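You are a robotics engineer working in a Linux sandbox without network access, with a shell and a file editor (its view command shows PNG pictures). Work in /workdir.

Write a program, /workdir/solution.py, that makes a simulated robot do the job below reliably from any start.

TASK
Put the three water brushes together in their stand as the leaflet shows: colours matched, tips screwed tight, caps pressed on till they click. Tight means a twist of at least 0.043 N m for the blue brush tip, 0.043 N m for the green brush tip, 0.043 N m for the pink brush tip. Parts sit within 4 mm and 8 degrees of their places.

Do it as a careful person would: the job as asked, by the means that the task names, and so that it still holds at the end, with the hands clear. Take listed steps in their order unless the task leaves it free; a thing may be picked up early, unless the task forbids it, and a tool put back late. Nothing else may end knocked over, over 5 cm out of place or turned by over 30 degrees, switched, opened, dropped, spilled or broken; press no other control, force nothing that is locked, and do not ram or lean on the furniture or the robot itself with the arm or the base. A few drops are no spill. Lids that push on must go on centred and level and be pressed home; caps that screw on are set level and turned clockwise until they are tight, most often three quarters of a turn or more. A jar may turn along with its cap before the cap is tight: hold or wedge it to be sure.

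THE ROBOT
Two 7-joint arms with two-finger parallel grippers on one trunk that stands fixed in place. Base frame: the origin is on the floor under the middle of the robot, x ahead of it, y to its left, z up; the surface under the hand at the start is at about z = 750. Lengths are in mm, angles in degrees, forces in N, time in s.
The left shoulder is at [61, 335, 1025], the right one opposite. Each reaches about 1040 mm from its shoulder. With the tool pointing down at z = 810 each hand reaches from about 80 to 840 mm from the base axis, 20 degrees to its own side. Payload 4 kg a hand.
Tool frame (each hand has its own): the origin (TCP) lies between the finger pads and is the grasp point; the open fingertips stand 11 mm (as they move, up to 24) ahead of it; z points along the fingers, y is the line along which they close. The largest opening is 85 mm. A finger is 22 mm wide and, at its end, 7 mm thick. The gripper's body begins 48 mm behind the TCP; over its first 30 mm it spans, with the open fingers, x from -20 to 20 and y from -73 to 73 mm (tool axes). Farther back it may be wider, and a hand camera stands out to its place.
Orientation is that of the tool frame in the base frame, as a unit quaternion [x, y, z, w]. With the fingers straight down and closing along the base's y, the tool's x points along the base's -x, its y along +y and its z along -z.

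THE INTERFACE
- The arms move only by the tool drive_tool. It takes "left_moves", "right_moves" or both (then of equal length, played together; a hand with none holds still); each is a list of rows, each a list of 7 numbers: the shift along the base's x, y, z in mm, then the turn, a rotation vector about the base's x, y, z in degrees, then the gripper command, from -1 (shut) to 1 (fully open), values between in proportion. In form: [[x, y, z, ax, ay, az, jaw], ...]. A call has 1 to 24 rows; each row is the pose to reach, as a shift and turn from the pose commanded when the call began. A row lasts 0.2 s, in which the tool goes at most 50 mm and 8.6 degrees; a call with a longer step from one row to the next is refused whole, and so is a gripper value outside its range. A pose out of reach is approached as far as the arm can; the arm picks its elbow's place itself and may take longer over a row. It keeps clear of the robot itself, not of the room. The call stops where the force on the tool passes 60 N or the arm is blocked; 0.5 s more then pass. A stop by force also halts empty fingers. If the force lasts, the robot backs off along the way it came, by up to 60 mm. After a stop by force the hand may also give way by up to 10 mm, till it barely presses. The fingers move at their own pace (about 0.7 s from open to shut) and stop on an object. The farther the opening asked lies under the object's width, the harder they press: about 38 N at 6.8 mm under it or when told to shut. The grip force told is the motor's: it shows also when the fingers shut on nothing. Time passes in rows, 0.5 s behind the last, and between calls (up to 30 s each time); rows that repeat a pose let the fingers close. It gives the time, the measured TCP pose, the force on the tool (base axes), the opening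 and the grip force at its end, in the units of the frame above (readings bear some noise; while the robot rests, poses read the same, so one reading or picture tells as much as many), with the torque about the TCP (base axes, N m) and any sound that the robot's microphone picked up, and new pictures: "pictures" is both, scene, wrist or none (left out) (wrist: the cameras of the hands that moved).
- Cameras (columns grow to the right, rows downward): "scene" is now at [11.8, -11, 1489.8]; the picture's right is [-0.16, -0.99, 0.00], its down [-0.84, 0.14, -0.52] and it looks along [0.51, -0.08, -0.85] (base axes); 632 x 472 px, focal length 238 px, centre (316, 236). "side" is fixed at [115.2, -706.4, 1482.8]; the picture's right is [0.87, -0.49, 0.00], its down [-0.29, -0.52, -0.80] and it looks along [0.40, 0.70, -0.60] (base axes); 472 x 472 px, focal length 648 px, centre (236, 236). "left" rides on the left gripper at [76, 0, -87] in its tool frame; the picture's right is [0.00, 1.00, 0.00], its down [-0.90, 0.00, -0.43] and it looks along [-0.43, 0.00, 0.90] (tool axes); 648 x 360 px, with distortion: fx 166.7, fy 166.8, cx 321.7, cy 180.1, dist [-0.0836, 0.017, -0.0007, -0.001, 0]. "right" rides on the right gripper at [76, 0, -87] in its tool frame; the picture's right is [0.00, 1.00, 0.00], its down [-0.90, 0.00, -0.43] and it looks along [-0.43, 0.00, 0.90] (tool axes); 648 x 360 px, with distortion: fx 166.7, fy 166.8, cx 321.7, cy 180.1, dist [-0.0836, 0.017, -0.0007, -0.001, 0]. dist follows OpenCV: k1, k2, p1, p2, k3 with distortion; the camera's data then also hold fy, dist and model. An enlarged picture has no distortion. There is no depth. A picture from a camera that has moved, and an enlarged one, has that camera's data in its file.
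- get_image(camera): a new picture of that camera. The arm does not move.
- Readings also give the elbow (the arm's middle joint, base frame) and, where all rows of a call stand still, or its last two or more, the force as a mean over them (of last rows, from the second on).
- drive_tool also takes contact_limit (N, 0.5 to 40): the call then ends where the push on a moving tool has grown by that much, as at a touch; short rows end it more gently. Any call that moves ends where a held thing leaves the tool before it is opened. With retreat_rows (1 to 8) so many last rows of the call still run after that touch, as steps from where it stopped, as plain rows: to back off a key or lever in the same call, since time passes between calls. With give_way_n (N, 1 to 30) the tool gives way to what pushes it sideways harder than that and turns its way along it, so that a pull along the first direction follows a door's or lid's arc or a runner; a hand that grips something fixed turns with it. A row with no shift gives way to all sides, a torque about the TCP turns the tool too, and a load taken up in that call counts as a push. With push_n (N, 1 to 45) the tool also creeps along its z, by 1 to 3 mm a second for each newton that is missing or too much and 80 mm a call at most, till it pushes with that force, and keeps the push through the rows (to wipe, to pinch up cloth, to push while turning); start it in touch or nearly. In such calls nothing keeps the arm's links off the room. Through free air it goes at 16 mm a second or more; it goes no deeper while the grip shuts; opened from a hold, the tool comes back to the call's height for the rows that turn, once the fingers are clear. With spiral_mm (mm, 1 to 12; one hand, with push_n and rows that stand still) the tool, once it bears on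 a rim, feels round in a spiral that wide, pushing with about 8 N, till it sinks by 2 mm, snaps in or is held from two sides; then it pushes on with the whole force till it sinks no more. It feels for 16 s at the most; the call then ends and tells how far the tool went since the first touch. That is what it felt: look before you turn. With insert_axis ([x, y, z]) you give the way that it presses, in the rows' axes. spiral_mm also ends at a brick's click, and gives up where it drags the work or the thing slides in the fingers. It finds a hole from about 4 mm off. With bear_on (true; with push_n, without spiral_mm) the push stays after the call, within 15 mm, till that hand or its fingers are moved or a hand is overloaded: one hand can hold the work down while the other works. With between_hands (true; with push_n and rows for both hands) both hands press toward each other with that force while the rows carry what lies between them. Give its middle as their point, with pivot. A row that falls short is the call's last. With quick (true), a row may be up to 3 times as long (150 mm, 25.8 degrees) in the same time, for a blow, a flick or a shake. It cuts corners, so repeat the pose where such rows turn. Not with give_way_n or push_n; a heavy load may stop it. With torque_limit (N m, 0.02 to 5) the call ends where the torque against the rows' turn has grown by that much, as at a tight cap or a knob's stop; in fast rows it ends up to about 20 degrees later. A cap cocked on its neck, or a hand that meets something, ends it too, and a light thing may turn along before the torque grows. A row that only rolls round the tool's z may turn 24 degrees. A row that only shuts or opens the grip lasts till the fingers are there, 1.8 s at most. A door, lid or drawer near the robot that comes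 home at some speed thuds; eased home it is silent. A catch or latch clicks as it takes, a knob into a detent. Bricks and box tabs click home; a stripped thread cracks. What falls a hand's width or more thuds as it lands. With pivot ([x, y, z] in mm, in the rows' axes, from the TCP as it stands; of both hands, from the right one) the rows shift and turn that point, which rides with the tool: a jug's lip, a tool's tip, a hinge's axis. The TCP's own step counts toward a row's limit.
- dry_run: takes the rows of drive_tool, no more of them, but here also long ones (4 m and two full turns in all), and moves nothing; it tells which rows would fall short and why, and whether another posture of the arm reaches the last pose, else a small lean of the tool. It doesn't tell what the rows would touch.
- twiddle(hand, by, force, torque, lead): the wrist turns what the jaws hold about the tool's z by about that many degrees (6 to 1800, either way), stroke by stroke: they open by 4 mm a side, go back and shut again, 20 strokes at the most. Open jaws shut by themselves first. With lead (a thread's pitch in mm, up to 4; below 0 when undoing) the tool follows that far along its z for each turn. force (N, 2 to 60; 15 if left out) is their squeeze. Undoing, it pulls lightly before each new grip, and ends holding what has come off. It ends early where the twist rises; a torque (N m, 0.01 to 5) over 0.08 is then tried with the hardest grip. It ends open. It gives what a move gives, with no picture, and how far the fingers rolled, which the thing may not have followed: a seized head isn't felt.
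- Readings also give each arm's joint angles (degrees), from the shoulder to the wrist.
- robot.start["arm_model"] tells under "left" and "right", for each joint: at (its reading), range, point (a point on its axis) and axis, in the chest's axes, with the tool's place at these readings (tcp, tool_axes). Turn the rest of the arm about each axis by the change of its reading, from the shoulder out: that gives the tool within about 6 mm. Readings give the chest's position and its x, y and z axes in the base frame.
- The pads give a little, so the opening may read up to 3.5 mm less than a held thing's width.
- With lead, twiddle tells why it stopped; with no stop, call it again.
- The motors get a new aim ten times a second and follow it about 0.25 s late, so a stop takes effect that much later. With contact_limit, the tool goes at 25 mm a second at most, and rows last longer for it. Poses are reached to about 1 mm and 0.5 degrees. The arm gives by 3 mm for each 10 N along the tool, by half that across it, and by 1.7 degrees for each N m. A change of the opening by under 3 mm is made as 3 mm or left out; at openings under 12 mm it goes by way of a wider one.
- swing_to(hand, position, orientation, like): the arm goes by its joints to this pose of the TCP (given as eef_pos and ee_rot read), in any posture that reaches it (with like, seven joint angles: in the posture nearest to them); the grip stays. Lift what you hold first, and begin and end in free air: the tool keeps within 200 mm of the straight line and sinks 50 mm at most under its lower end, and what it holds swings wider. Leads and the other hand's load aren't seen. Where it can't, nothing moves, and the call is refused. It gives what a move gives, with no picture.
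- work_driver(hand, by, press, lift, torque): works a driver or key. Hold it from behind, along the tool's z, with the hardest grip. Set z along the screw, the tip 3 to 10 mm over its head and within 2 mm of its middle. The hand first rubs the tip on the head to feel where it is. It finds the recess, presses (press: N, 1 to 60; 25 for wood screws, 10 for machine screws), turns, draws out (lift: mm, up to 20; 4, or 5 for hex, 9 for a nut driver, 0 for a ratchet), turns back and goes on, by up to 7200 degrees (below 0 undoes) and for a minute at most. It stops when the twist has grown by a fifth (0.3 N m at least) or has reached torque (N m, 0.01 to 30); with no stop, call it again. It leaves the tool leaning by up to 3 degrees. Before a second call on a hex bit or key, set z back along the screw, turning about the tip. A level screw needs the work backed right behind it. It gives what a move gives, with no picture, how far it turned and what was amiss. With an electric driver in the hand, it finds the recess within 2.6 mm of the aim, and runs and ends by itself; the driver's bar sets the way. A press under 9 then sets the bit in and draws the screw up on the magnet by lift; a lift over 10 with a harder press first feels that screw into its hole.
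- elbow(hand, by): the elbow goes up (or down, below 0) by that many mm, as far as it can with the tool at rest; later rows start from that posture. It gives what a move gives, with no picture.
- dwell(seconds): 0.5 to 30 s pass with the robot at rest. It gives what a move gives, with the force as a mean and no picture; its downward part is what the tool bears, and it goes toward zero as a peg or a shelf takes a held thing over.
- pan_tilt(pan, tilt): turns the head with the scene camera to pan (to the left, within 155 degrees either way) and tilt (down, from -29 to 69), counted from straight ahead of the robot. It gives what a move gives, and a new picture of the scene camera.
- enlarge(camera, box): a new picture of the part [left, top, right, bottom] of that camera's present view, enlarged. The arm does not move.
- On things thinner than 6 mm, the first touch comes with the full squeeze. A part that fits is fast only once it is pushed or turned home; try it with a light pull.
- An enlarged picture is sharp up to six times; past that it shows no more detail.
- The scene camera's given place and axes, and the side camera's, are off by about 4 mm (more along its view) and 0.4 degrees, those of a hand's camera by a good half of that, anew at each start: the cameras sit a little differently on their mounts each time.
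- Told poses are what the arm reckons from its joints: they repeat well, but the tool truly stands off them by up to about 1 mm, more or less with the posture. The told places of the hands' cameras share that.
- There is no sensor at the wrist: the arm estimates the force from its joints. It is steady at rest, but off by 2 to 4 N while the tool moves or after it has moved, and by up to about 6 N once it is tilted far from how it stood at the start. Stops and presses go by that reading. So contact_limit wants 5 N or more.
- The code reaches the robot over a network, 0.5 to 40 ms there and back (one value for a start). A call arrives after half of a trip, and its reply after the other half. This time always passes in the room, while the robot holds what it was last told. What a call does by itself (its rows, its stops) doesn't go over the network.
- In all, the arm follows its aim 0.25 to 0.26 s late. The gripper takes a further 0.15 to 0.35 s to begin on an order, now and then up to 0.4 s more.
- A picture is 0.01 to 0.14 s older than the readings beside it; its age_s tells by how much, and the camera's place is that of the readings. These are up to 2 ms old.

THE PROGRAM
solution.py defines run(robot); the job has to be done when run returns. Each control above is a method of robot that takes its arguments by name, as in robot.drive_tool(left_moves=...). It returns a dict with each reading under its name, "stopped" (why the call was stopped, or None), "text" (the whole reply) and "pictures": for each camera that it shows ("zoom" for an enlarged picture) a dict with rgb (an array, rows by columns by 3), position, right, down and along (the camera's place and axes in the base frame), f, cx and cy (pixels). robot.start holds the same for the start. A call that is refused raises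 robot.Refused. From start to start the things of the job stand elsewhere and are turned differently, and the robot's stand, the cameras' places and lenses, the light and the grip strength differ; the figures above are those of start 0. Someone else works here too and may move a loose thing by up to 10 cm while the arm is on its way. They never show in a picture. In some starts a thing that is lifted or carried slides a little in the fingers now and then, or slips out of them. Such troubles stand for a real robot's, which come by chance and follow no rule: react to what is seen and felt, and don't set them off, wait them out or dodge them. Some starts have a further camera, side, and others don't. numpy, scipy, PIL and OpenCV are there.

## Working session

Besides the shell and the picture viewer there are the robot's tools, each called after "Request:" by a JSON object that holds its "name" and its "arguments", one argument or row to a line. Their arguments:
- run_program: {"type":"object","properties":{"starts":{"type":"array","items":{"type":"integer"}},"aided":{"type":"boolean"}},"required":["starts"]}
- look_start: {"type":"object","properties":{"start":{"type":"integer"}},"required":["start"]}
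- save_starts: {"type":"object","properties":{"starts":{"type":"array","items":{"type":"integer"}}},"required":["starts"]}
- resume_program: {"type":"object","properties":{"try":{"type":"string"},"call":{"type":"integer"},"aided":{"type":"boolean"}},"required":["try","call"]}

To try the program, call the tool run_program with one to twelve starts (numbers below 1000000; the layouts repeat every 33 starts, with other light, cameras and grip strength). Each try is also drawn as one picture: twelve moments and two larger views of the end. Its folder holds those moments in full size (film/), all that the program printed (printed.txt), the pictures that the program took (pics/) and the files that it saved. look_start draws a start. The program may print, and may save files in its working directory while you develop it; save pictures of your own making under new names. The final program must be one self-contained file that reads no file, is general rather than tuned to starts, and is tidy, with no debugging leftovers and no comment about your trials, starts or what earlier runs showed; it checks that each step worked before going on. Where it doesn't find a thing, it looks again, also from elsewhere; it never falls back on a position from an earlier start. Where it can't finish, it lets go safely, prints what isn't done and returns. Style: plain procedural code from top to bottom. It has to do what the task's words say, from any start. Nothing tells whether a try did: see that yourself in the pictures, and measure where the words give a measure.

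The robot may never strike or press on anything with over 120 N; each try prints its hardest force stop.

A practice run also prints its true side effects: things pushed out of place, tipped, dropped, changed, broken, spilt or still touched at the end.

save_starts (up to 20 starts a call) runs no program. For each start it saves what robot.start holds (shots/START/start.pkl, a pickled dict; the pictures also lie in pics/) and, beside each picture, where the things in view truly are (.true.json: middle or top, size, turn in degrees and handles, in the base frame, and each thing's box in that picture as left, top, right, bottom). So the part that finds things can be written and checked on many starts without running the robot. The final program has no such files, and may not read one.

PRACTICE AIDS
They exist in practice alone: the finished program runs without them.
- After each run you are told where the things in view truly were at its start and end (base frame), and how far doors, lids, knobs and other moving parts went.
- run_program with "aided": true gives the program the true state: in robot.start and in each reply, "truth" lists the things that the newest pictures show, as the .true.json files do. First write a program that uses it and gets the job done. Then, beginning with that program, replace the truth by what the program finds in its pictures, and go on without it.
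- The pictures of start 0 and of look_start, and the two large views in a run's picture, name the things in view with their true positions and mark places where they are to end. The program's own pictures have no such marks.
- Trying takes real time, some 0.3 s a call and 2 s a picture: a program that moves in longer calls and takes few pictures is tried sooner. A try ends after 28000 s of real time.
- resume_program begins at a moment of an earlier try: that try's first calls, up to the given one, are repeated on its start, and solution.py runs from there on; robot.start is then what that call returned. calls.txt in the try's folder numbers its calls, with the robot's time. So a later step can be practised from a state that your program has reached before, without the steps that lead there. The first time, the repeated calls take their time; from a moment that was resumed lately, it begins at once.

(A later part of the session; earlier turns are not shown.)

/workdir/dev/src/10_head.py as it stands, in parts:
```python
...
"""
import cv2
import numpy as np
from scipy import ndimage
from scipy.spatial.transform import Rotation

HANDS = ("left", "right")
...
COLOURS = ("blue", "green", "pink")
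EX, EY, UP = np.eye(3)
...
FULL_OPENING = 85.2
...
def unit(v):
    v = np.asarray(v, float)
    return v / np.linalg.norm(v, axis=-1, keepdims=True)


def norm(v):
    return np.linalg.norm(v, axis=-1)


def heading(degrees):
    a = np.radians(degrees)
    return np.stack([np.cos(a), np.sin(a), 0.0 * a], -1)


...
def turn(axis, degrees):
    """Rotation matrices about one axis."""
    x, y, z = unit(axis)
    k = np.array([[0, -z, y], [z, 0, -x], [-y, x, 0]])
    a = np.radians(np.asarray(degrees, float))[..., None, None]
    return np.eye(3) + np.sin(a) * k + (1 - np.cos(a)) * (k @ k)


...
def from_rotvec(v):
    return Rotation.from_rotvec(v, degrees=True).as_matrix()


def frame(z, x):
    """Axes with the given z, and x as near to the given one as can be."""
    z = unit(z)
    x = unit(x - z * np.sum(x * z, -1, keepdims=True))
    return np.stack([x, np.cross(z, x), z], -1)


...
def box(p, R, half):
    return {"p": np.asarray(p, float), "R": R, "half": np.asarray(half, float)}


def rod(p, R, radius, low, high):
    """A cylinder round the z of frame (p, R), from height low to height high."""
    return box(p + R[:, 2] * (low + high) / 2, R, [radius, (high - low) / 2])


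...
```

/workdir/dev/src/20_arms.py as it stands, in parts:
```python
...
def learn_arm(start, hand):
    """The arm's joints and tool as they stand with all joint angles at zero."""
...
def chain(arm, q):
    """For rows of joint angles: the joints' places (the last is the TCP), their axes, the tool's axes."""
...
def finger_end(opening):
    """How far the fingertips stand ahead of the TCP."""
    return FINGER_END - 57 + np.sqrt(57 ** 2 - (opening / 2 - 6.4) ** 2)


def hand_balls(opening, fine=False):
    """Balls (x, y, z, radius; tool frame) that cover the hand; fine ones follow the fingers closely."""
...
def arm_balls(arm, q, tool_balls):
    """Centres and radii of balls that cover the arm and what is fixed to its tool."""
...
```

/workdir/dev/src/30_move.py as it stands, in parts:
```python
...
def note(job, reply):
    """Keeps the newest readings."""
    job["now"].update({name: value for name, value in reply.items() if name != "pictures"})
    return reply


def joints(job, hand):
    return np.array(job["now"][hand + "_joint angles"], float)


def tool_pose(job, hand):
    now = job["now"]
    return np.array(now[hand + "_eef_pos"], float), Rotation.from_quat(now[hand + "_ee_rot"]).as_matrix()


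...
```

View /workdir/dev/o.png

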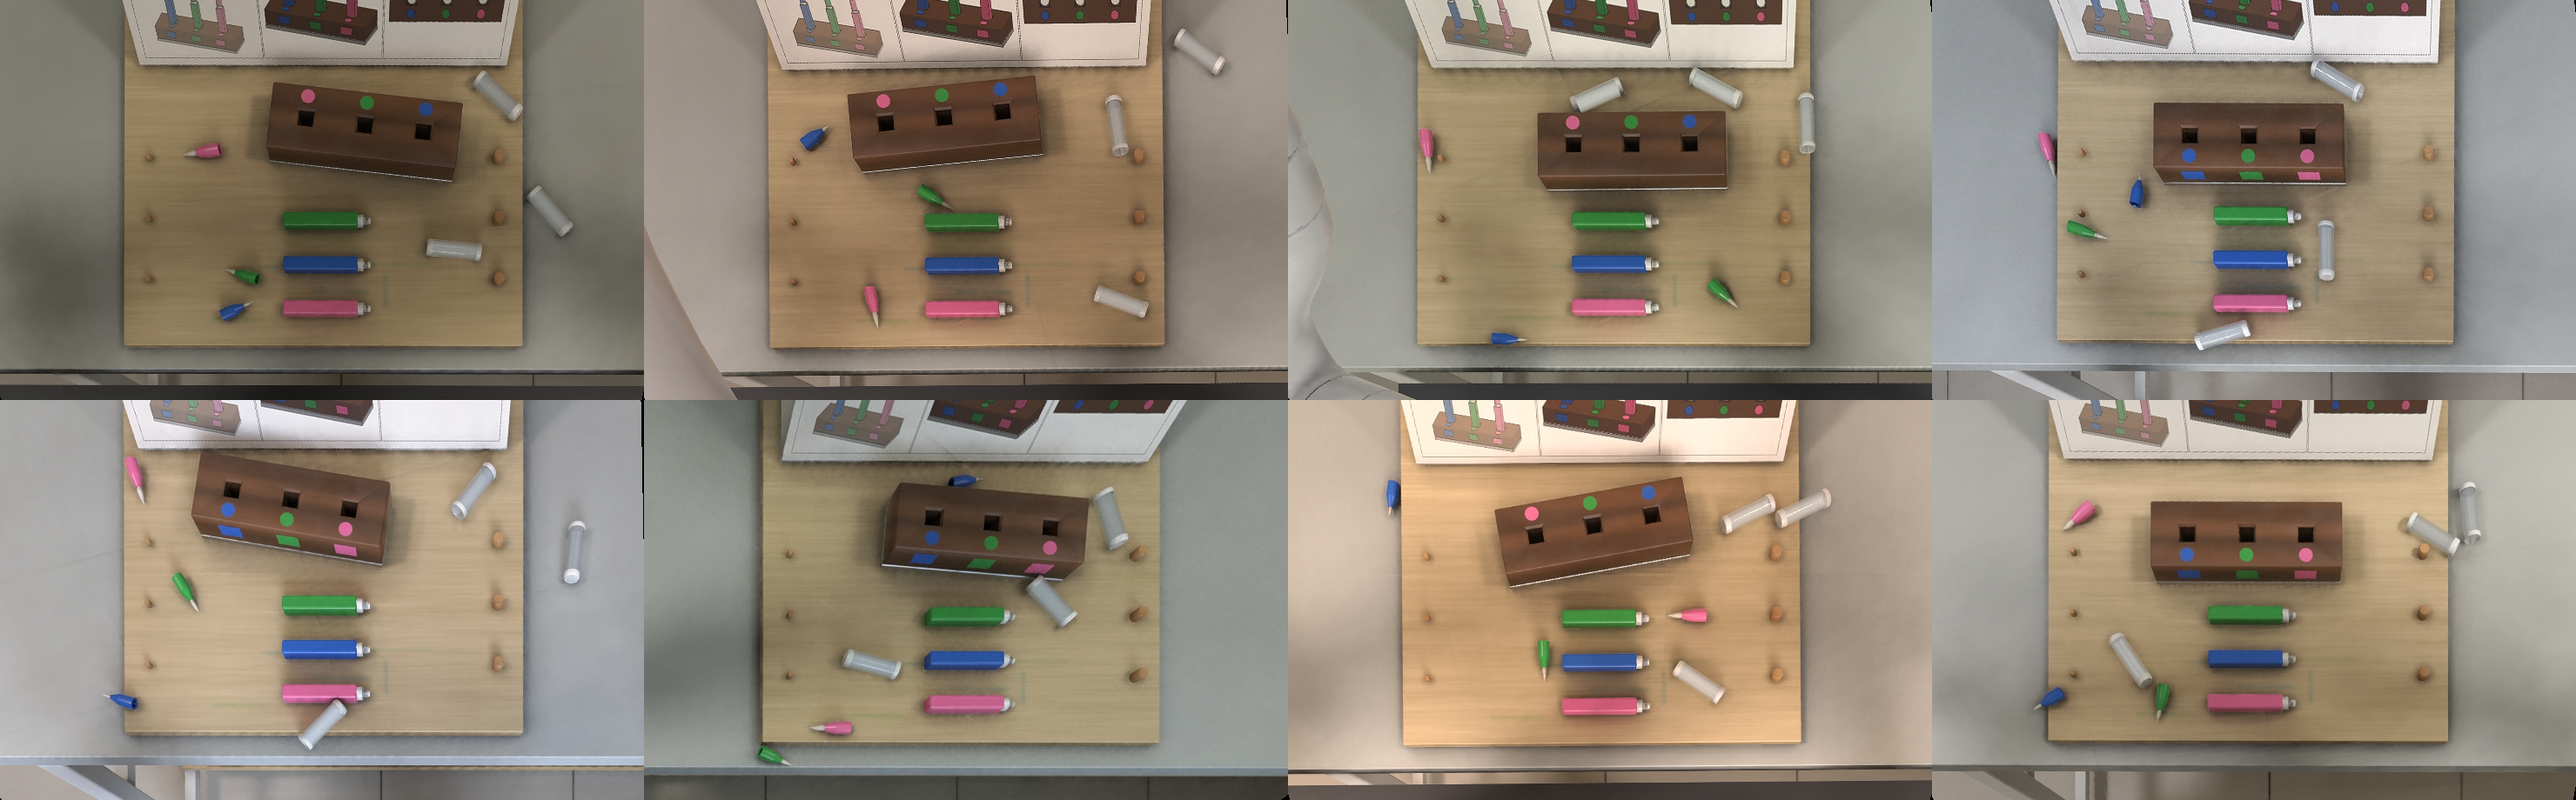

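```bash
cd /workdir && python3 - <<'EOF'
import pickle,cv2,numpy as np,json
np.set_printoptions(precision=2,suppress=True,linewidth=200)
def px(p,P):
    D=np.array(P)-p['position'];d=D@p['along'];return p['cx']+p['f']*(D@p['right'])/d,p['cy']+p['f']*(D@p['down'])/d
def col(p,P,r=1):
    u,v=px(p,P);u,v=int(u),int(v)
    if not(r<=u<p['rgb'].shape[1]-r and r<=v<p['rgb'].shape[0]-r): return np.full(3,np.nan)
    return np.median(p['rgb'][v-r:v+r+1,u-r:u+r+1].reshape(-1,3),0)
ch=lambda c:np.log(c[[0,2]]/c[1])
for s in range(0,20,2):
    st=pickle.load(open(f'shots/{s}/start.pkl','rb'))
    T={t['name']:t for t in json.load(open(f'shots/{s}/pics/000_scene.true.json'))} if 0 else None
    out=[]
    for cam in ('scene','left','right'):
        p=st['pictures'][cam];im=p['rgb'].reshape(-1,3).astype(float);im=im[(im.min(1)>60)&(im.max(1)<250)]
        out.append(np.median(np.log(im[:,[0,2]]/im[:,1:2]),0))
    print(s,*out,{k:v for k,v in st['pictures']['left'].items() if k in('f','fy','cx','cy','dist')} if s<4 else '')
print(st['pictures']['scene'].keys(),st['pictures']['left'].keys())
for s in (0,2,3,5,8,10,11,13,15,17,18,19):
    d=pickle.load(open(f'runs/006_start{s}/survey.pkl','rb'));T={t['name']:t for t in d['truth']}
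    im=d['wide']['rgb'].reshape(-1,3).astype(float);im=im[(im.min(1)>60)&(im.max(1)<250)];g=np.median(np.log(im[:,[0,2]]/im[:,1:2]),0)
    def c(P,r=2):
        return np.nanmean([col(p,P,r) for p in d['scene']],0)
    b=np.array(d['board']['centre']);a=np.radians(d['board']['yaw']+90);B=np.array([[np.cos(a),-np.sin(a),0],[np.sin(a),np.cos(a),0],[0,0,1]])
    print(s,g,'wood',ch(c(b+B@[-150,150,0],8))-g,'table',ch(c(b+B@[-150,-290,-12],8))-g,*[ch(c(T[k+' brush barrel']['centre']))-g for k in('blue','green','pink') if k+' brush barrel' in T])
EOF
```

```text
0 [ 0.04 -0.1 ] [ 0.06 -0.13] [ 0.04 -0.09] {'f': 166.7, 'cx': 321.7, 'cy': 180.1, 'fy': 166.8, 'dist': array([-0.08,  0.02, -0.  , -0.  ,  0.  ])}
2 [ 0.04 -0.1 ] [ 0.03 -0.1 ] [-0.01 -0.07] {'f': 166.7, 'cx': 321.7, 'cy': 180.1, 'fy': 166.8, 'dist': array([-0.08,  0.02, -0.  , -0.  ,  0.  ])}
4 [ 0.   -0.06] [ 0.02 -0.08] [-0.02 -0.05] 
6 [ 0.05 -0.06] [ 0.08 -0.12] [ 0.05 -0.08] 
8 [0. 0.] [-0.02  0.01] [0.02 0.  ] 
10 [0.01 0.01] [-0.01 -0.01] [-0.1   0.06] 
12 [ 0.02 -0.02] [-0.01 -0.05] [ 0.02 -0.04] 
14 [ 0.02 -0.07] [-0.03 -0.07] [-0.02 -0.08] 
16 [ 0.03 -0.07] [ 0.04 -0.07] [-0.03 -0.02] 
18 [ 0.   -0.02] [ 0.04 -0.09] [ 0.01 -0.02] 
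dict_keys(['position', 'right', 'down', 'along', 'f', 'cx', 'cy', 'age_s', 'rgb']) dict_keys(['position', 'right', 'down', 'along', 'f', 'cx', 'cy', 'fy', 'dist', 'model', 'age_s', 'rgb'])
0 [ 0.04 -0.09] wood [ 0.11 -0.22] table [-0.   -0.01] [-0.6   0.68] [-0.82 -0.63] [0.71 0.37]
2 [ 0.04 -0.09] wood [ 0.13 -0.22] table [-0.02 -0.01] [-0.7   0.72] [-0.91 -0.77] [0.74 0.38]
3 [ 0.09 -0.08] wood [ 0.13 -0.22] table [-0.01 -0.02] [-0.66  0.69] [-0.87 -0.74] [0.73 0.37]
5 [ 0.02 -0.08] wood [ 0.12 -0.22] table [-0.01 -0.01] [-0.71  0.68] [-0.9  -0.74] [0.72 0.39]
8 [0. 0.] wood [ 0.09 -0.19] table [-0.02  0.01] [-0.72  0.7 ] [-0.94 -0.72] [0.73 0.4 ]
10 [0.   0.01] wood [ 0.12 -0.2 ] table [-0.02  0.01] [ 0.1  -0.05] [ 0.05 -0.29] [ 0.23 -0.12]
11 [-0.01 -0.05] wood [ 0.13 -0.23] table [-0.02  0.02] [-0.67  0.69] [-0.88 -0.7 ] [0.71 0.38]
13 [ 0.11 -0.11] wood [ 0.11 -0.22] table [-0.   -0.02] [-0.58  0.65] [-0.83 -0.72] [0.71 0.36]
15 [-0.02 -0.01] wood [ 0.12 -0.21] table [-0.   -0.02] [-0.61  0.74] [-0.93 -0.72] [0.67 0.4 ]
17 [ 0.03 -0.05] wood [-0.03  0.03] table [-0.01 -0.02] [-0.57  0.65] [-0.84 -0.7 ] [0.7  0.34]
18 [-0.01 -0.01] wood [ 0.12 -0.2 ] table [-0.02 -0.01] [-0.62  0.65] [-0.85 -0.63] [0.69 0.37]
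19 [ 0.03 -0.05] wood [ 0.1 -0.2] table [-0.02  0.01] [-0.48  0.65] [-0.81 -0.78] [0.73 0.33]
```

```bash
cd /workdir && python3 - <<'EOF'
import re
p='dev/src/10_head.py'; s=open(p).read()
s=s.replace("from scipy import ndimage\n","from scipy.spatial import ConvexHull\n")
open(p,'w').write(s)
EOF
cat > dev/src/15_things.py <<'EOF'


# ---------------------------------------------------------------- the things of the set
# The board's frame lies in the middle of its front edge, with x toward the leaflet.
# The stand's frame lies in its middle socket's mouth, with x away from the dots and y toward blue.

BOARD_WIDTH, BOARD_DEPTH, BOARD_THICKNESS = 460.0, 520.0, 12.0
PEGS = [(x, y, radius) for x in (75.0, 145.0, 215.0) for y, radius in ((200.0, 3.5), (-200.0, 6.5))]
PEG_HEIGHT = 12.0
LEAFLET_FOOT, LEAFLET_WIDTH, LEAFLET_LENGTH, LEAFLET_LEAN = 320.0, 420.0, 324.0, 35.0
STAND_HALF = np.array([36.0, 105.0, 18.0])
SOCKETS = {"blue": 65 * EY, "green": 0 * EY, "pink": -65 * EY}
DOT_OFFSET, SOCKET_DEPTH = -22 * EX, 30.0
LENGTHS = {"barrel": 99.0, "cap": 61.0, "blue": 39.0, "green": 43.0, "pink": 46.0}
WIDTHS = {"barrel": 16.0, "tip": 13.0, "cap": 18.8}


def length(part):
    return LENGTHS[part["colour"] if part["kind"] == "tip" else part["kind"]]


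def middle(part):
    return part["p"] + part["R"][:, 2] * length(part) / 2


def piece(points, paint):
    """A convex piece of a thing; the paint says how its outline is told from what lies behind."""
    hull = ConvexHull(points)
    centre = points.mean(0)
    return {"points": points[hull.vertices], "planes": np.unique(hull.equations.round(5), axis=0), "paint": paint,
            "centre": centre, "reach": norm(points - centre).max()}


def lathe(profile, paint, at=(0, 0, 0)):
    """A round piece from (height, radius) pairs."""
    ring = heading(np.arange(0, 360, 12))
    return piece(np.concatenate([radius * ring + height * UP for height, radius in profile]) + at, paint)


def corners(low, high):
    return np.array([[x, y, z] for x in (low[0], high[0]) for y in (low[1], high[1]) for z in (low[2], high[2])], float)


def block(low, high, paint, rounding=0.0):
    ball = unit([[x, y, z] for x in range(-2, 3) for y in range(-2, 3) for z in range(-2, 3) if 2 in np.abs([x, y, z])])
    inner = corners(np.add(low, rounding), np.subtract(high, rounding))
    return piece((inner[:, None] + rounding * ball).reshape(-1, 3), paint)


@functools.cache
def shape(kind, colour):
    """The pieces of a thing, in its own frame."""
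    if kind == "barrel":
        return [block([-8, -8, 0], [8, 8, 84], colour, 2.5), lathe([(84, 6.5), (90.3, 6.5), (91, 5.8)], "white"),
                lathe([(91, 3.4), (97, 3.4), (99, 3.1)], "white")]
    if kind == "tip":
        end = LENGTHS[colour]
        return [lathe([(0, 6.5), (14, 6.5), (27, 3.0)], colour), lathe([(27, 2.0), (31, 2.2), (end, 0.2)], "white")]
    if kind == "cap":
        return [lathe([(0, 9.4), (5, 9.4)], "white"), lathe([(5, 9.0), (55, 9.0)], "clear"),
                lathe([(55, 9.0), (58.5, 9.0), (61, 7.0)], "white")]
    if kind == "stand":
        dots = [lathe([(0, 7.5), (0.1, 7.5)], name, SOCKETS[name] + DOT_OFFSET) for name in COLOURS]
        return dots + [block(STAND_HALF * [-1, -1, -2], STAND_HALF * [1, 1, 0], "brown")]
    if kind == "board":
        sheet = corners([0, -LEAFLET_WIDTH / 2, 0], [4, LEAFLET_WIDTH / 2, LEAFLET_LENGTH]) @ turn(EY, LEAFLET_LEAN).T
        pegs = [lathe([(0, radius), (PEG_HEIGHT, radius)], "brown", (x, y, 0)) for x, y, radius in PEGS]
        return [block([0, -BOARD_WIDTH / 2, -BOARD_THICKNESS], [BOARD_DEPTH, BOARD_WIDTH / 2, 0], "wood"),
                piece(sheet + LEAFLET_FOOT * EX, None)] + pegs
    y, end = FULL_OPENING / 2, finger_end(FULL_OPENING)
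    arc = np.radians(np.arange(0, 91, 15))
    rim = np.c_[7 + 4 * np.cos(arc), 0 * arc, end - 4 + 4 * np.sin(arc)]
    pad = np.concatenate([rim, rim * [-1, 1, 1], [[11, 0, end - 37.5], [-11, 0, end - 37.5]]])
    pad = np.concatenate([pad + y * EY, pad + (y + 7) * EY])
    return [piece(pad, "dark"), piece(pad * [1, -1, 1], "dark")]


def thing(kind, p, R, colour=None, state="loose"):
    return {"kind": kind, "colour": colour, "p": np.asarray(p, float), "R": R, "state": state}


def name_of(part):
    return " ".join(word for word in (part["colour"], part["kind"]) if word)


def part_solids(part):
    p, R = part["p"], part["R"]
    if part["kind"] == "barrel":
        return [box(p + 42 * R[:, 2], R, [8, 8, 42]), rod(p, R, 6.5, 84, 91), rod(p, R, 4, 91, 99)]
    if part["kind"] == "tip":
        return [rod(p, R, 6.5, 0, 20), rod(p, R, 4.5, 20, 28), rod(p, R, 2.3, 28, length(part))]
    return [rod(p, R, 9.3, 0, length(part))]


def leaflet_solid(job):
    """The leaflet and the easel behind it."""
    board = job["board"]
    R = board["R"] @ turn(EY, LEAFLET_LEAN)
    half = np.array([75, LEAFLET_WIDTH / 2 + 3, LEAFLET_LENGTH / 2 + 3])
    return box(board["p"] + LEAFLET_FOOT * board["R"][:, 0] + R @ [half[0] - 4, 0, half[2]], R, half)


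def floor_solids(job):
    """The table and the board, on which things lie."""
    solids = [box([0, 0, job["table_z"] - 500], np.eye(3), [3000, 3000, 500])]
    board = job["board"]
    if board is not None:
        half = np.array([BOARD_DEPTH, BOARD_WIDTH, BOARD_THICKNESS]) / 2
        solids.append(box(board["p"] + board["R"] @ (half * [1, 0, -1]), board["R"], half))
    return solids


def standing_solids(job, without=None):
    """All that stands or lies on the table and the board, but for what is held and the part named."""
    board, stand, solids = job["board"], job["stand"], []
    if board is not None:
        solids += [rod(board["p"] + board["R"] @ [x, y, 0], board["R"], radius, 0, PEG_HEIGHT) for x, y, radius in PEGS]
        solids.append(leaflet_solid(job))
    if stand is not None:
        solids.append(box(stand["p"] - STAND_HALF[2] * UP, stand["R"], STAND_HALF))
    for part in job["parts"]:
        if part is not without and part["state"] != "held":
            solids += part_solids(part)
    return solids


def room_solids(job, without=None):
    return floor_solids(job) + standing_solids(job, without)
EOF
sed -i 's/^import cv2$/import functools\n\nimport cv2/' dev/src/10_head.py
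cat > dev/src/40_see.py <<'EOF'


# ---------------------------------------------------------------- pictures

HUES = {"blue": (-0.69, 0.72), "green": (-0.77, -0.64), "pink": (0.88, 0.47)}


def chroma(rgb):
    return np.log((rgb[..., [0, 2]] + 8) / (rgb[..., 1:2] + 8))


def likeness(rgb, paint):
    """How well colours go with a paint, from 0 to 1."""
    red, blue = np.moveaxis(chroma(rgb), -1, 0)
    if paint in HUES:
        a, b = HUES[paint]
        value = (a * red + b * blue - 1.2 * np.abs(a * blue - b * red)) / 0.45
    elif paint == "wood":
        value = (red - blue - 0.04) / 0.2
    elif paint == "brown":
        value = np.minimum((red - 0.1) / 0.15, 1 - blue / 0.2)
    else:
        value = np.log(200 / (rgb.mean(-1) + 8)) / 1.8
    return np.clip(value, 0, 1)


def camera_pose(shot):
    return np.array(shot["position"], float), frame(np.array(shot["along"], float), np.array(shot["right"], float))


def learn_camera(job, name, shot):
    """Keeps a camera's lens, colour cast and place (a hand's camera: in the tool frame)."""
    p, R = camera_pose(shot)
    if name in HANDS:
        at, axes = tool_pose(job, name)
        p, R = (p - at) @ axes, axes.T @ R
    colours = shot["rgb"].reshape(-1, 3).astype(float)
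    red, blue = np.median(chroma(colours[(colours.min(1) > 50) & (colours.max(1) < 250)]), 0)
    job["cameras"][name] = {"p": p, "R": R, "f": shot["f"], "c": np.array([shot["cx"], shot["cy"]]),
                            "dist": shot.get("dist", np.zeros(2))[:2], "size": np.array(shot["rgb"].shape[1::-1]),
                            "gains": np.exp([-red, 0, -blue]), "error": np.zeros(3)}


def camera_now(job, name):
    camera = job["cameras"][name]
    at, axes = tool_pose(job, name) if name in HANDS else (np.zeros(3), np.eye(3))
    return at + axes @ camera["p"], axes @ camera["R"]


def robot_balls(job, eye):
    """Balls that cover what the robot hides from an eye."""
    balls = []
    for hand in HANDS:
        centres, radii = arm_balls(job["arm"][hand], joints(job, hand), hand_balls(job["now"][hand + "_width"], True))
        centres = centres[0]
        centres[10:] += tool_pose(job, hand)[0] - chain(job["arm"][hand], joints(job, hand))[0][0, 7]
        balls.append(np.c_[centres, radii])
    balls = np.concatenate(balls)
    return balls[norm(balls[:, :3] - eye) > balls[:, 3] + 20]


def as_picture(job, name, shot):
    camera = job["cameras"][name]
    p, R = camera_pose(shot)
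    p = p + R @ camera["error"]
    return {"camera": name, "p": p, "R": R, "f": shot["f"], "c": np.array([shot["cx"], shot["cy"]]) - 0.5,
            "rgb": cv2.GaussianBlur((shot["rgb"] * camera["gains"]).astype(np.float32), (0, 0), 0.7),
            "balls": robot_balls(job, p), "doubt": 0.3 if name in HANDS else 3.0}


def raw_pixels(job, name, points):
    camera = job["cameras"][name]
    p, R = camera_now(job, name)
    rays = (points - p) @ R
    flat = rays[..., :2] / np.maximum(rays[..., 2:], 0.4 * norm(rays)[..., None])
    square = (flat ** 2).sum(-1, keepdims=True)
    return camera["c"] + camera["f"] * flat * (1 + camera["dist"][0] * square + camera["dist"][1] * square ** 2)


def enlarged(job, name, centre, zoom):
    size = job["cameras"][name]["size"]
    span = np.round(size / zoom)
    corner = np.clip(np.round(centre - span / 2), 0, size - span)
    reply = job["robot"].enlarge(camera=name, box=[int(v) for v in (*corner, *(corner + span))])
    return as_picture(job, name, reply["pictures"]["zoom"])


def look(job, name, points, margin):
    """The closest picture that shows the points, and margin mm round them."""
    pixels = raw_pixels(job, name, np.reshape(points, (-1, 1, 3)) + margin * np.r_[np.eye(3), -np.eye(3)]).reshape(-1, 2)
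    zoom = (job["cameras"][name]["size"] / np.ptp(pixels, axis=0)).min()
    return enlarged(job, name, (pixels.min(0) + pixels.max(0)) / 2, np.clip(zoom, 1.6, 6))


def look_over(job, name, points, zoom):
    """Pictures that together show the area which the points span."""
    size = job["cameras"][name]["size"]
    pixels = np.clip(raw_pixels(job, name, points), 0.12 * size * [name in HANDS, 0], size * [0.88 if name in HANDS else 1, 1])
    low, high, span = pixels.min(0), pixels.max(0), 0.92 * size / zoom
    counts = np.ceil((high - low) / span).astype(int).clip(1)
    shares = [(np.arange(count) + 0.5) / count for count in counts]
    return [enlarged(job, name, low + (high - low) * [u, v], zoom) for u in shares[0] for v in shares[1]]


def project(picture, points):
    """Pixels and depths of points."""
    rays = (points - picture["p"]) @ picture["R"]
    return picture["c"] + picture["f"] * rays[..., :2] / np.maximum(rays[..., 2:], 1.0), rays[..., 2]


def colours_at(image, pixels):
    pixels = pixels.astype(np.float32)
    return cv2.remap(image, pixels[..., 0], pixels[..., 1], cv2.INTER_LINEAR, borderMode=cv2.BORDER_REPLICATE)


def in_picture(picture, pixels, border=0.0):
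    return ((pixels >= border) & (pixels <= np.array(picture["rgb"].shape[1::-1]) - 1 - border)).all(-1)


# ---------------------------------------------------------------- fitting outlines to pictures

def known_things(job):
    return [one for one in (job["board"], job["stand"]) if one is not None] + job["parts"]


def behind_balls(eye, points, balls):
    rays = unit(points - eye)
    along = np.minimum(rays @ (balls[:, :3] - eye).T, norm(points - eye)[:, None]).clip(0)
    square = norm(balls[:, :3] - eye) ** 2 - 2 * along * (rays @ (balls[:, :3] - eye).T) + along ** 2
    return (square < balls[:, 3] ** 2).any(1)


def behind_piece(eye, points, one, solid):
    """Which points are hidden by a piece of a thing."""
    eye, points = (eye - one["p"]) @ one["R"], (points - one["p"]) @ one["R"]
    rays = unit(points - eye)
    near = norm(np.cross(rays, solid["centre"] - eye)) < solid["reach"]
    normals, offsets = solid["planes"][:, :3], solid["planes"][:, 3]
    start, end = normals @ eye + offsets, (points - rays)[near] @ normals.T + offsets
    share = start / np.where(np.abs(start - end) < 1e-9, 1e-9, start - end)
    enter = np.where(end < start, share, 0).max(1, initial=0)
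    leave = np.where(end < start, 1, share).min(1, initial=1)
    near[near] = enter < leave
    return near


def outline(picture, one, solid, others):
    """Points on the part of a piece's outline that is in sight, and the outline's normals in the picture."""
    points = one["p"] + solid["points"] @ one["R"].T
    pixels, depth = project(picture, points)
    if depth.min() < 10:
        lines = (points[:, None] + np.linspace(0, 1, 12)[:, None, None, None] * (points - points[:, None])).reshape(-1, 3)
        points = lines[project(picture, lines)[1] > 30]
        pixels, depth = project(picture, points)
    if len(points) < 4:
        return np.zeros((0, 3)), np.zeros((0, 2))
    first = cv2.convexHull(pixels.astype(np.float32), returnPoints=False)[:, 0]
    second = np.roll(first, -1)
    way = np.r_[0, np.cumsum(norm(pixels[second] - pixels[first]))]
    stops = np.arange(1.5, way[-1], 4.0)
    side = np.searchsorted(way, stops) - 1
    a, b, share = first[side], second[side], (stops - way[side]) / np.diff(way)[side]
    shown = in_picture(picture, pixels[a] + share[:, None] * (pixels[b] - pixels[a]), 4)
    a, b, share = a[shown], b[shown], share[shown]
    share = share * depth[a] / (share * depth[a] + (1 - share) * depth[b])
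    points = points[a] + share[:, None] * (points[b] - points[a])
    normals = unit(pixels[b] - pixels[a])[:, ::-1] * [1, -1]
    hidden = behind_balls(picture["p"], points, picture["balls"]) if one["kind"] != "pads" else np.zeros(len(a), bool)
    for other in others:
        for cover in shape(other["kind"], other["colour"]):
            if other is not one or cover is not solid:
                hidden |= behind_piece(picture["p"], points, other, cover)
    return points[~hidden], normals[~hidden]


def edges_across(picture, pixels, normals, paint, reach):
    """Offsets and strengths (0 to 1) of the edges that lie up to reach pixels off an outline."""
    steps = np.arange(-reach - 3, reach + 4.0)
    spots = pixels[:, None] + steps[:, None] * normals[:, None]
    along = 1.5 * normals[:, None, ::-1] * [1, -1]
    rgb = sum(colours_at(picture["rgb"], spots + side * along) for side in (-1, 0, 1)) / 3
    slope = norm(rgb[:, 3:-1] - rgb[:, 1:-3])
    before, peak, after = slope[:, :-2], slope[:, 1:-1], slope[:, 2:]
    offsets = steps[3:-3] + np.clip((before - after) / np.minimum(2 * (before - 2 * peak + after), -1e-6), -0.5, 0.5)
    contrast = peak / (rgb[:, 3:-3].mean(-1) + 25)
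    strength = np.where((peak >= before) & (peak > after), contrast ** 2 / (contrast ** 2 + 0.06 ** 2), 0)
    if paint in ("white", "clear"):
        return offsets, strength * np.clip(1.6 - 3 * norm(chroma(rgb[:, 1:-5])), 0.1, 1)
    alike = likeness(rgb, paint)
    return offsets, strength * np.clip(2.5 * (alike[:, :-6] - alike[:, 6:]), 0, 1)


def leeway(things, pictures, pivot, axes, shifts, turns):
    """Things that move as one in a fit: by about shifts (mm) along the axes and turns about them."""
    moves = np.zeros((6, 6))
    moves[:3, :3], moves[3:, 3:] = axes * shifts, axes * np.radians(turns)
    return {"things": things, "pictures": pictures, "pivot": np.array(pivot, float), "moves": moves,
            "poses": [(one["p"], one["R"]) for one in things], "amounts": np.zeros(6)}


def move_group(group, amounts):
    shift, swing = np.split(group["moves"] @ amounts, 2)
    R = Rotation.from_rotvec(swing).as_matrix()
    for one, (p0, R0) in zip(group["things"], group["poses"]):
        one["p"], one["R"] = group["pivot"] + shift + R @ (p0 - group["pivot"]), R @ R0
    group["amounts"] = amounts


def sightings(job, groups, pictures, reach):
    """For each piece in each picture: the edges near its outline, and how the outline moves with the unknowns."""
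    fitted = [one for group in groups for one in group["things"]]
    things = fitted + [one for one in known_things(job) if not any(one is other for other in fitted)]
    found = []
    for g, group in enumerate(groups):
        for picture in group["pictures"]:
            k = 6 * len(groups) + 3 * [picture is other for other in pictures].index(True)
            others = [one for one in things if one["state"] != "held" or picture.get("fresh")]
            for one in group["things"]:
                for solid in shape(one["kind"], one["colour"]):
                    points, normals = outline(picture, one, solid, others) if solid["paint"] else ([], [])
                    if len(points) < 3:
                        continue
                    pixels, depth = project(picture, points)
                    scale = picture["f"] / np.median(depth)
                    pull = np.c_[picture["f"] * normals, -((pixels - picture["c"]) * normals).sum(1)] / depth[:, None]
                    pull = pull @ picture["R"].T
                    rates = np.zeros((len(points), 6 * len(groups) + 3 * len(pictures)))
                    lever = points - group["pivot"] - group["moves"][:3] @ group["amounts"]
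                    rates[:, 6 * g:6 * g + 6] = np.c_[pull, np.cross(lever, pull)] @ group["moves"]
                    rates[:, k:k + 3] = -pull * picture["doubt"]
                    offsets, strength = edges_across(picture, pixels, normals, solid["paint"], int(reach * scale) + 3)
                    found.append({"group": group, "picture": picture, "thing": one, "paint": solid["paint"], "scale": scale,
                                  "rates": rates, "offsets": offsets, "strength": strength, "pixels": pixels})
    return found


def best_edges(seen, expected, width):
    """For each outline point the likeliest edge's offset, and its weight."""
    match = seen["strength"] * np.exp(-0.5 * ((seen["offsets"] - expected[:, None]) / width) ** 2)
    best = np.arange(len(match)), match.argmax(1)
    return seen["offsets"][best], match[best]


def fit(job, groups, reach=4.0):
    """Moves the groups, and the cameras a little, till their outlines lie on the pictures' edges.

    Each group gets a "match": the share of its outline that has an edge under it.
    """
    pictures = list({id(picture): picture for group in groups for picture in group["pictures"]}.values())
    places = [picture["p"] for picture in pictures]
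    unknowns = np.r_[np.concatenate([group["amounts"] for group in groups]), np.zeros(3 * len(pictures))]
    for widest, narrowest in ((reach, reach / 3), (reach / 2, 0.2), (0.4, 0.1)):
        found = sightings(job, groups, pictures, 1.5 * widest)
        step, swells = np.zeros(len(unknowns)), np.zeros(len(found))
        for width in np.geomspace(widest, narrowest, 6):
            stiffness, load, fitted = np.eye(len(unknowns)), -unknowns, []
            for seen, swell in zip(found, swells):
                rates = seen["rates"]
                offsets, weights = best_edges(seen, rates @ step + swell, 0.8 + width * seen["scale"])
                weights = weights / (1.5 + 0.5 * width * seen["scale"]) ** 2
                firmness = weights.sum() + 1 / (0.3 + 0.1 * seen["scale"]) ** 2
                mean_rate, mean_offset = weights @ rates / firmness, weights @ offsets / firmness
                stiffness = stiffness + (rates.T * weights) @ (rates - mean_rate)
                load = load + (rates.T * weights) @ (offsets - mean_offset)
                fitted.append((mean_rate, mean_offset))
            step = np.linalg.solve(stiffness, load)
            swells = [mean_offset - mean_rate @ step for mean_rate, mean_offset in fitted]
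        unknowns = unknowns + step
        for group, amounts in zip(groups, unknowns[:6 * len(groups)].reshape(-1, 6)):
            move_group(group, amounts)
        for picture, place, amounts in zip(pictures, places, unknowns[6 * len(groups):].reshape(-1, 3)):
            picture["p"] = place + picture["doubt"] * amounts
    for seen, swell in zip(found, swells):
        seen["weights"] = best_edges(seen, seen["rates"] @ step + swell, 0.8 + 0.15 * seen["scale"])[1]
    for group in groups:
        weights = np.concatenate([seen["weights"] for seen in found if seen["group"] is group] + [np.zeros(10)])
        group["match"] = weights.mean()
    for picture, place in zip(pictures, places):
        picture["shift"], picture["p"] = picture["p"] - place, place
    return found
EOF
cat > dev/lib.py <<'EOF'
# dev helpers: exec'd on top of the concatenated sources
import glob,pickle,json,time,sys,os
src=''.join(open(f).read() for f in sorted(glob.glob('/workdir/dev/src/*.py')))
exec(compile(src,'/workdir/dev/all.py','exec')); open('/workdir/dev/all.py','w').write(src)
np.set_printoptions(precision=2,suppress=True,linewidth=200)
def offline_job(s):
    st=pickle.load(open(f'/workdir/shots/{s}/start.pkl','rb'))
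    job=dict(robot=None,now={},held={},table_z=750.,board=None,stand=None,parts=[],cameras={},sounds=[])
    note(job,st); job['arm']={h:learn_arm(st,h) for h in HANDS}
    for c in ('scene','left','right'): learn_camera(job,c,st['pictures'][c])
    return job
def loadshot(fn):
    d=json.load(open(fn[:-4]+'.json')); d['rgb']=cv2.imread(fn)[...,::-1].copy(); return d
def pic(job,cam,shot,balls=False):
    p=as_picture(job,cam,shot)
    if not balls: p['balls']=np.zeros((0,4))
    return p
def draw(picture,found=None,k=1,things=(),job=None):
    im=cv2.resize(np.clip(picture['rgb'],0,255).astype('u1'),None,fx=k,fy=k,interpolation=cv2.INTER_CUBIC)
    for s in found or []:
        if s['picture'] is picture:
            for px,w in zip(s['pixels'],s['weights']):
                q=(px+.5)*k-.5
                cv2.circle(im,(int(q[0]*16),int(q[1]*16)),12,(255,int(255*min(1,w*1.3)),0),-1,cv2.LINE_AA,4)
    for t in things:
        for so in shape(t['kind'],t['colour']):
            P,n=outline(picture,t,so,known_things(job) if job else [t])
            for px in project(picture,P)[0]:
                q=(px+.5)*k-.5; cv2.circle(im,(int(q[0]*16),int(q[1]*16)),12,(0,255,255),-1,cv2.LINE_AA,4)
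    return im
def mont(ims,n,out='/workdir/dev/o.png',sc=1):
    h=max(i.shape[0] for i in ims);w=max(i.shape[1] for i in ims);R=(len(ims)+n-1)//n
    M=np.zeros((R*h,n*w,3),np.uint8)
    for k,i in enumerate(ims): M[k//n*h:k//n*h+i.shape[0],k%n*w:k%n*w+i.shape[1]]=i
    if sc!=1: M=cv2.resize(M,None,fx=sc,fy=sc,interpolation=cv2.INTER_AREA)
    cv2.imwrite(out,M[...,::-1])
def text(im,t,y=14): cv2.putText(im,str(t),(3,y),0,.5,(255,255,0),1); return im
EOF
cat > dev/t1.py <<'EOF'
exec(open('/workdir/dev/lib.py').read())
ims=[];res=[]
for s in (0,2,3,5,8,10,11,13,15,17,18,19):
    job=offline_job(s); d=pickle.load(open(f'runs/006_start{s}/survey.pkl','rb'))
    for h in HANDS:
        note(job,d[h+'_fpose']); p,R=tool_pose(job,h)
        pics=[pic(job,h,x) for x in d[h+'_fingers'][:2]]
        for x in pics: x['doubt']=0.01
        pads=thing('pads',p,R); t=time.time()
        g=leeway([pads],pics,p,R,[3,3,3],[.2,.2,.2]); f=fit(job,[g])
        e=(pads['p']-p)@R; res.append(e)
        print(s,h,e,round(g['match'],2),job['cameras'][h]['p'],job['now'][h+'_width'],round(time.time()-t,2))
        if s==0: ims+=[draw(x,f,1.5) for x in pics]
print(np.mean(res,0),np.std(res,0))
mont(ims,2)
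EOF
python3 dev/t1.py
```

```text
0 left [ 2.15  0.06 -6.08] 0.08 [ 75.6  -0.8 -87.6] 85.2 0.02
0 right [ 1.93  0.43 -1.45] 0.1 [ 75.13   0.13 -87.45] 85.2 0.02
2 left [ 1.06  0.77 -1.15] 0.14 [ 75.2    0.05 -87.6 ] 85.1 0.02
2 right [-0.87  0.46 -3.06] 0.09 [ 75.13   0.5  -87.45] 85.1 0.02
3 left [-0.5  -0.45 -4.  ] 0.08 [ 75.95  -0.52 -87.81] 85.1 0.01
3 right [ 0.97 -0.1  -3.02] 0.06 [ 75.13  -0.28 -86.95] 85.1 0.02
5 left [-1.83 -0.21 -1.09] 0.14 [ 75.43  -0.25 -87.55] 85.1 0.02
5 right [-1.44 -3.5  -2.19] 0.07 [ 75.22   0.45 -87.35] 85.1 0.02
8 left [ 0.15  1.5  -0.77] 0.07 [ 76.5  -0.8 -87.8] 85.3 0.02
8 right [-1.96 -0.64  0.83] 0.05 [ 75.33  -0.8  -87.35] 85.3 0.02
10 left [ 1.63  0.73 -5.6 ] 0.08 [ 75.1   0.7 -87.7] 85.3 0.02
10 right [ 2.36  0.3  -6.47] 0.07 [ 75.83   0.32 -87.45] 85.3 0.02
11 left [-0.06  1.31 -1.8 ] 0.13 [ 76.3   0.  -87.4] 85.1 0.02
11 right [-4.31  0.46  3.74] 0.16 [ 75.6  -0.3 -87.4] 85.1 0.02
13 left [ 1.89  0.03 -0.29] 0.25 [ 76.1  -0.5 -87.3] 85.1 0.02
13 right [ 0.58 -0.95  3.94] 0.24 [ 75.23  -0.32 -87.25] 85.1 0.02
15 left [ 0.84  0.72 -4.38] 0.07 [ 75.    0.1 -88. ] 85.3 0.02
15 right [-0.01  0.8  -4.63] 0.06 [ 75.43   0.67 -87.15] 85.3 0.02
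17 left [0.91 1.74 0.73] 0.04 [ 75.65   0.65 -87.9 ] 85.0 0.02
17 right [0.98 0.01 1.02] 0.3 [ 76.1   0.  -87.2] 85.0 0.02
18 left [-1.29  1.94  0.26] 0.12 [ 75.5    0.65 -88.  ] 85.0 0.02
18 right [ 2.71  0.38 -6.64] 0.09 [ 76.1   0.5 -87.4] 85.0 0.02
19 left [-1.51  1.53  2.43] 0.04 [ 75.9   0.8 -88. ] 85.3 0.02
19 right [-0.34  0.32 -0.44] 0.06 [ 76.4   -0.17 -87.2 ] 85.3 0.02
[ 0.17  0.32 -1.67] [1.64 1.07 2.98]
```

View /workdir/dev/o.png

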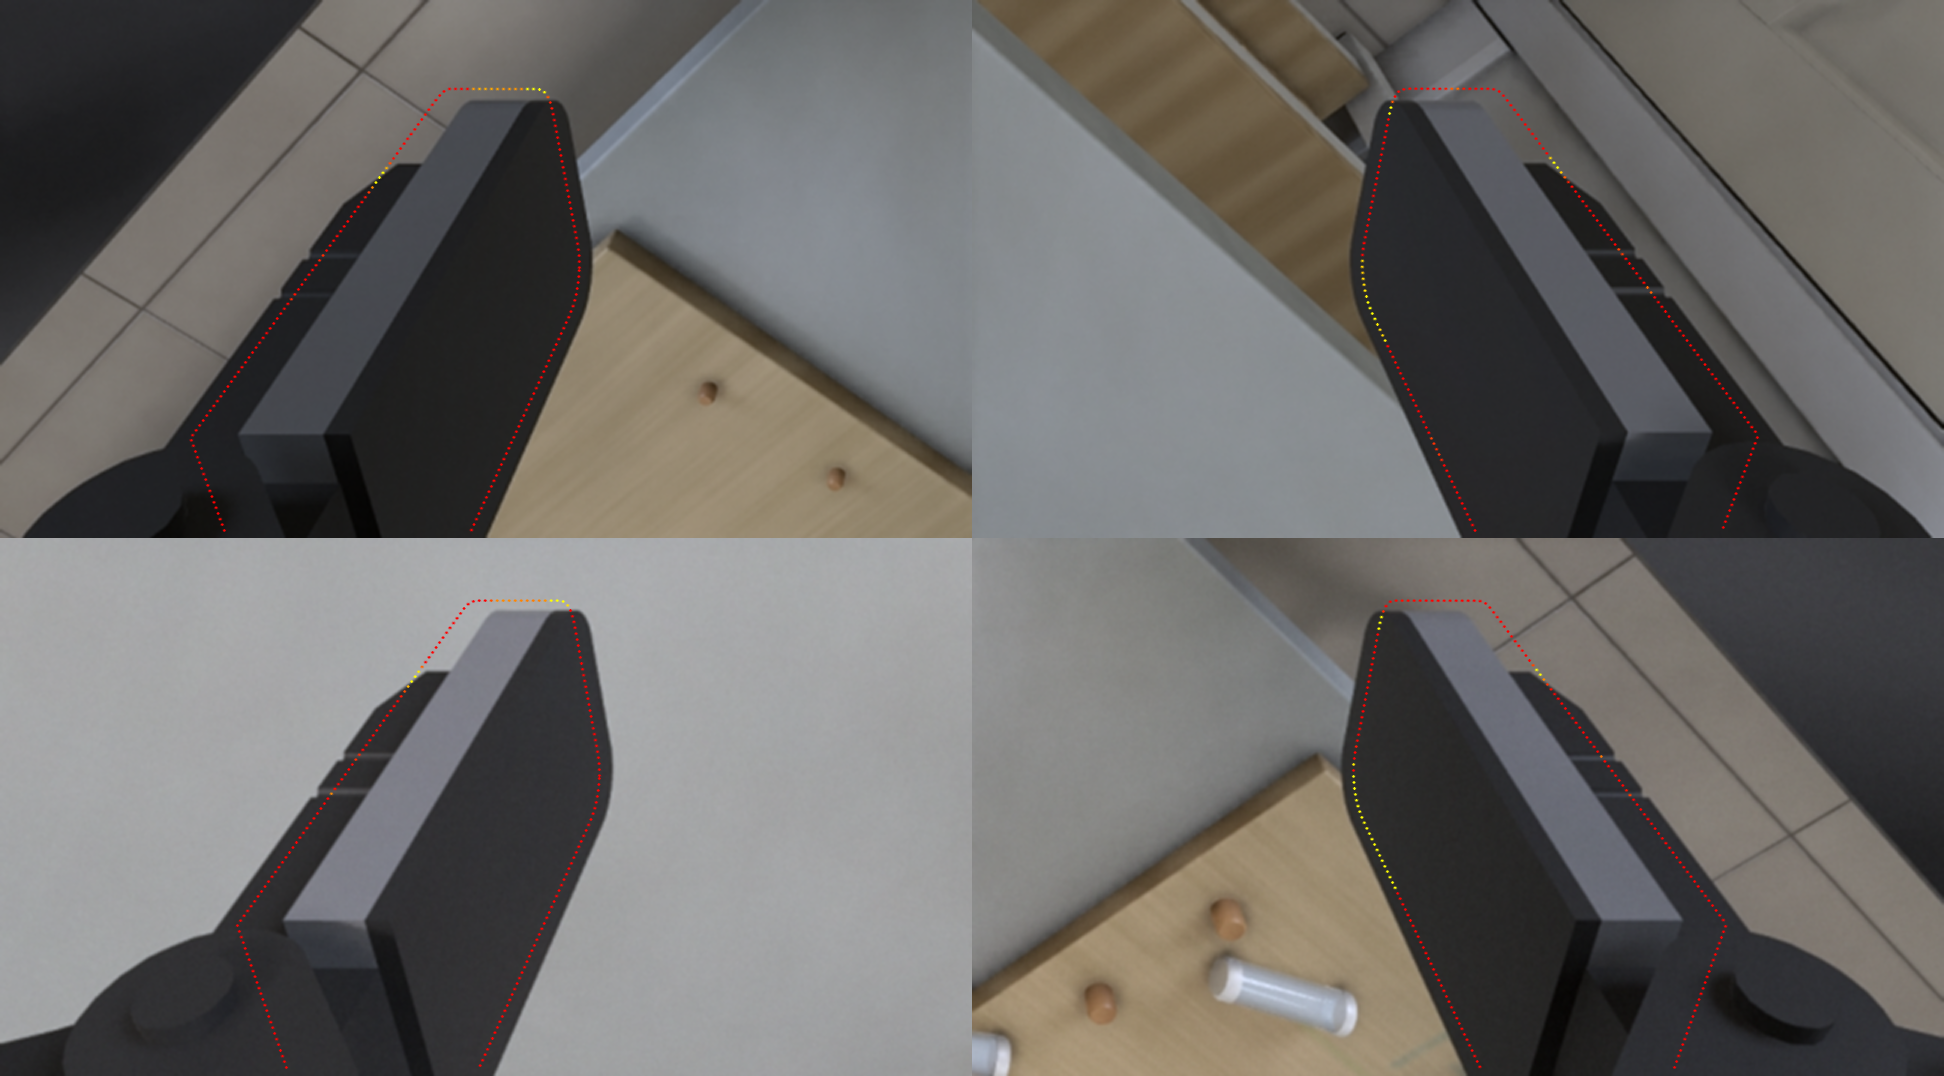

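```bash
cd /workdir && cat > dev/t2.py <<'EOF'
exec(open('/workdir/dev/lib.py').read())
A=[];ims=[]
for s in (0,2,3,5,8,10,11,13,15,17,18,19):
    job=offline_job(s); d=pickle.load(open(f'runs/006_start{s}/survey.pkl','rb'))
    for h in HANDS:
        note(job,d[h+'_fpose']); p,R=tool_pose(job,h)
        for k,sg in ((0,-1),(1,1)):
            x=pic(job,h,d[h+'_fingers'][k])
            Y,Z=np.meshgrid(np.arange(30,60,.1),np.arange(20,-35,-.1))
            P=np.stack([0*Y+11,sg*Y,Z],-1)@R.T+p
            A.append(colours_at(x['rgb'],project(x,P)[0]))
ims=[np.clip(a*1.6,0,255).astype('u1') for a in A[:12]]
for im in ims:
    for y in (40,45,50): cv2.line(im,(int((y-30)*10),0),(int((y-30)*10),550),(255,0,0),1)
    for z in (10,0,-25): cv2.line(im,(0,(20-z)*10),(300,(20-z)*10),(255,0,0),1)
mont(ims,6)
print(finger_end(85.2))
EOF
python3 dev/t2.py
```

```text
11.429081298614435
```

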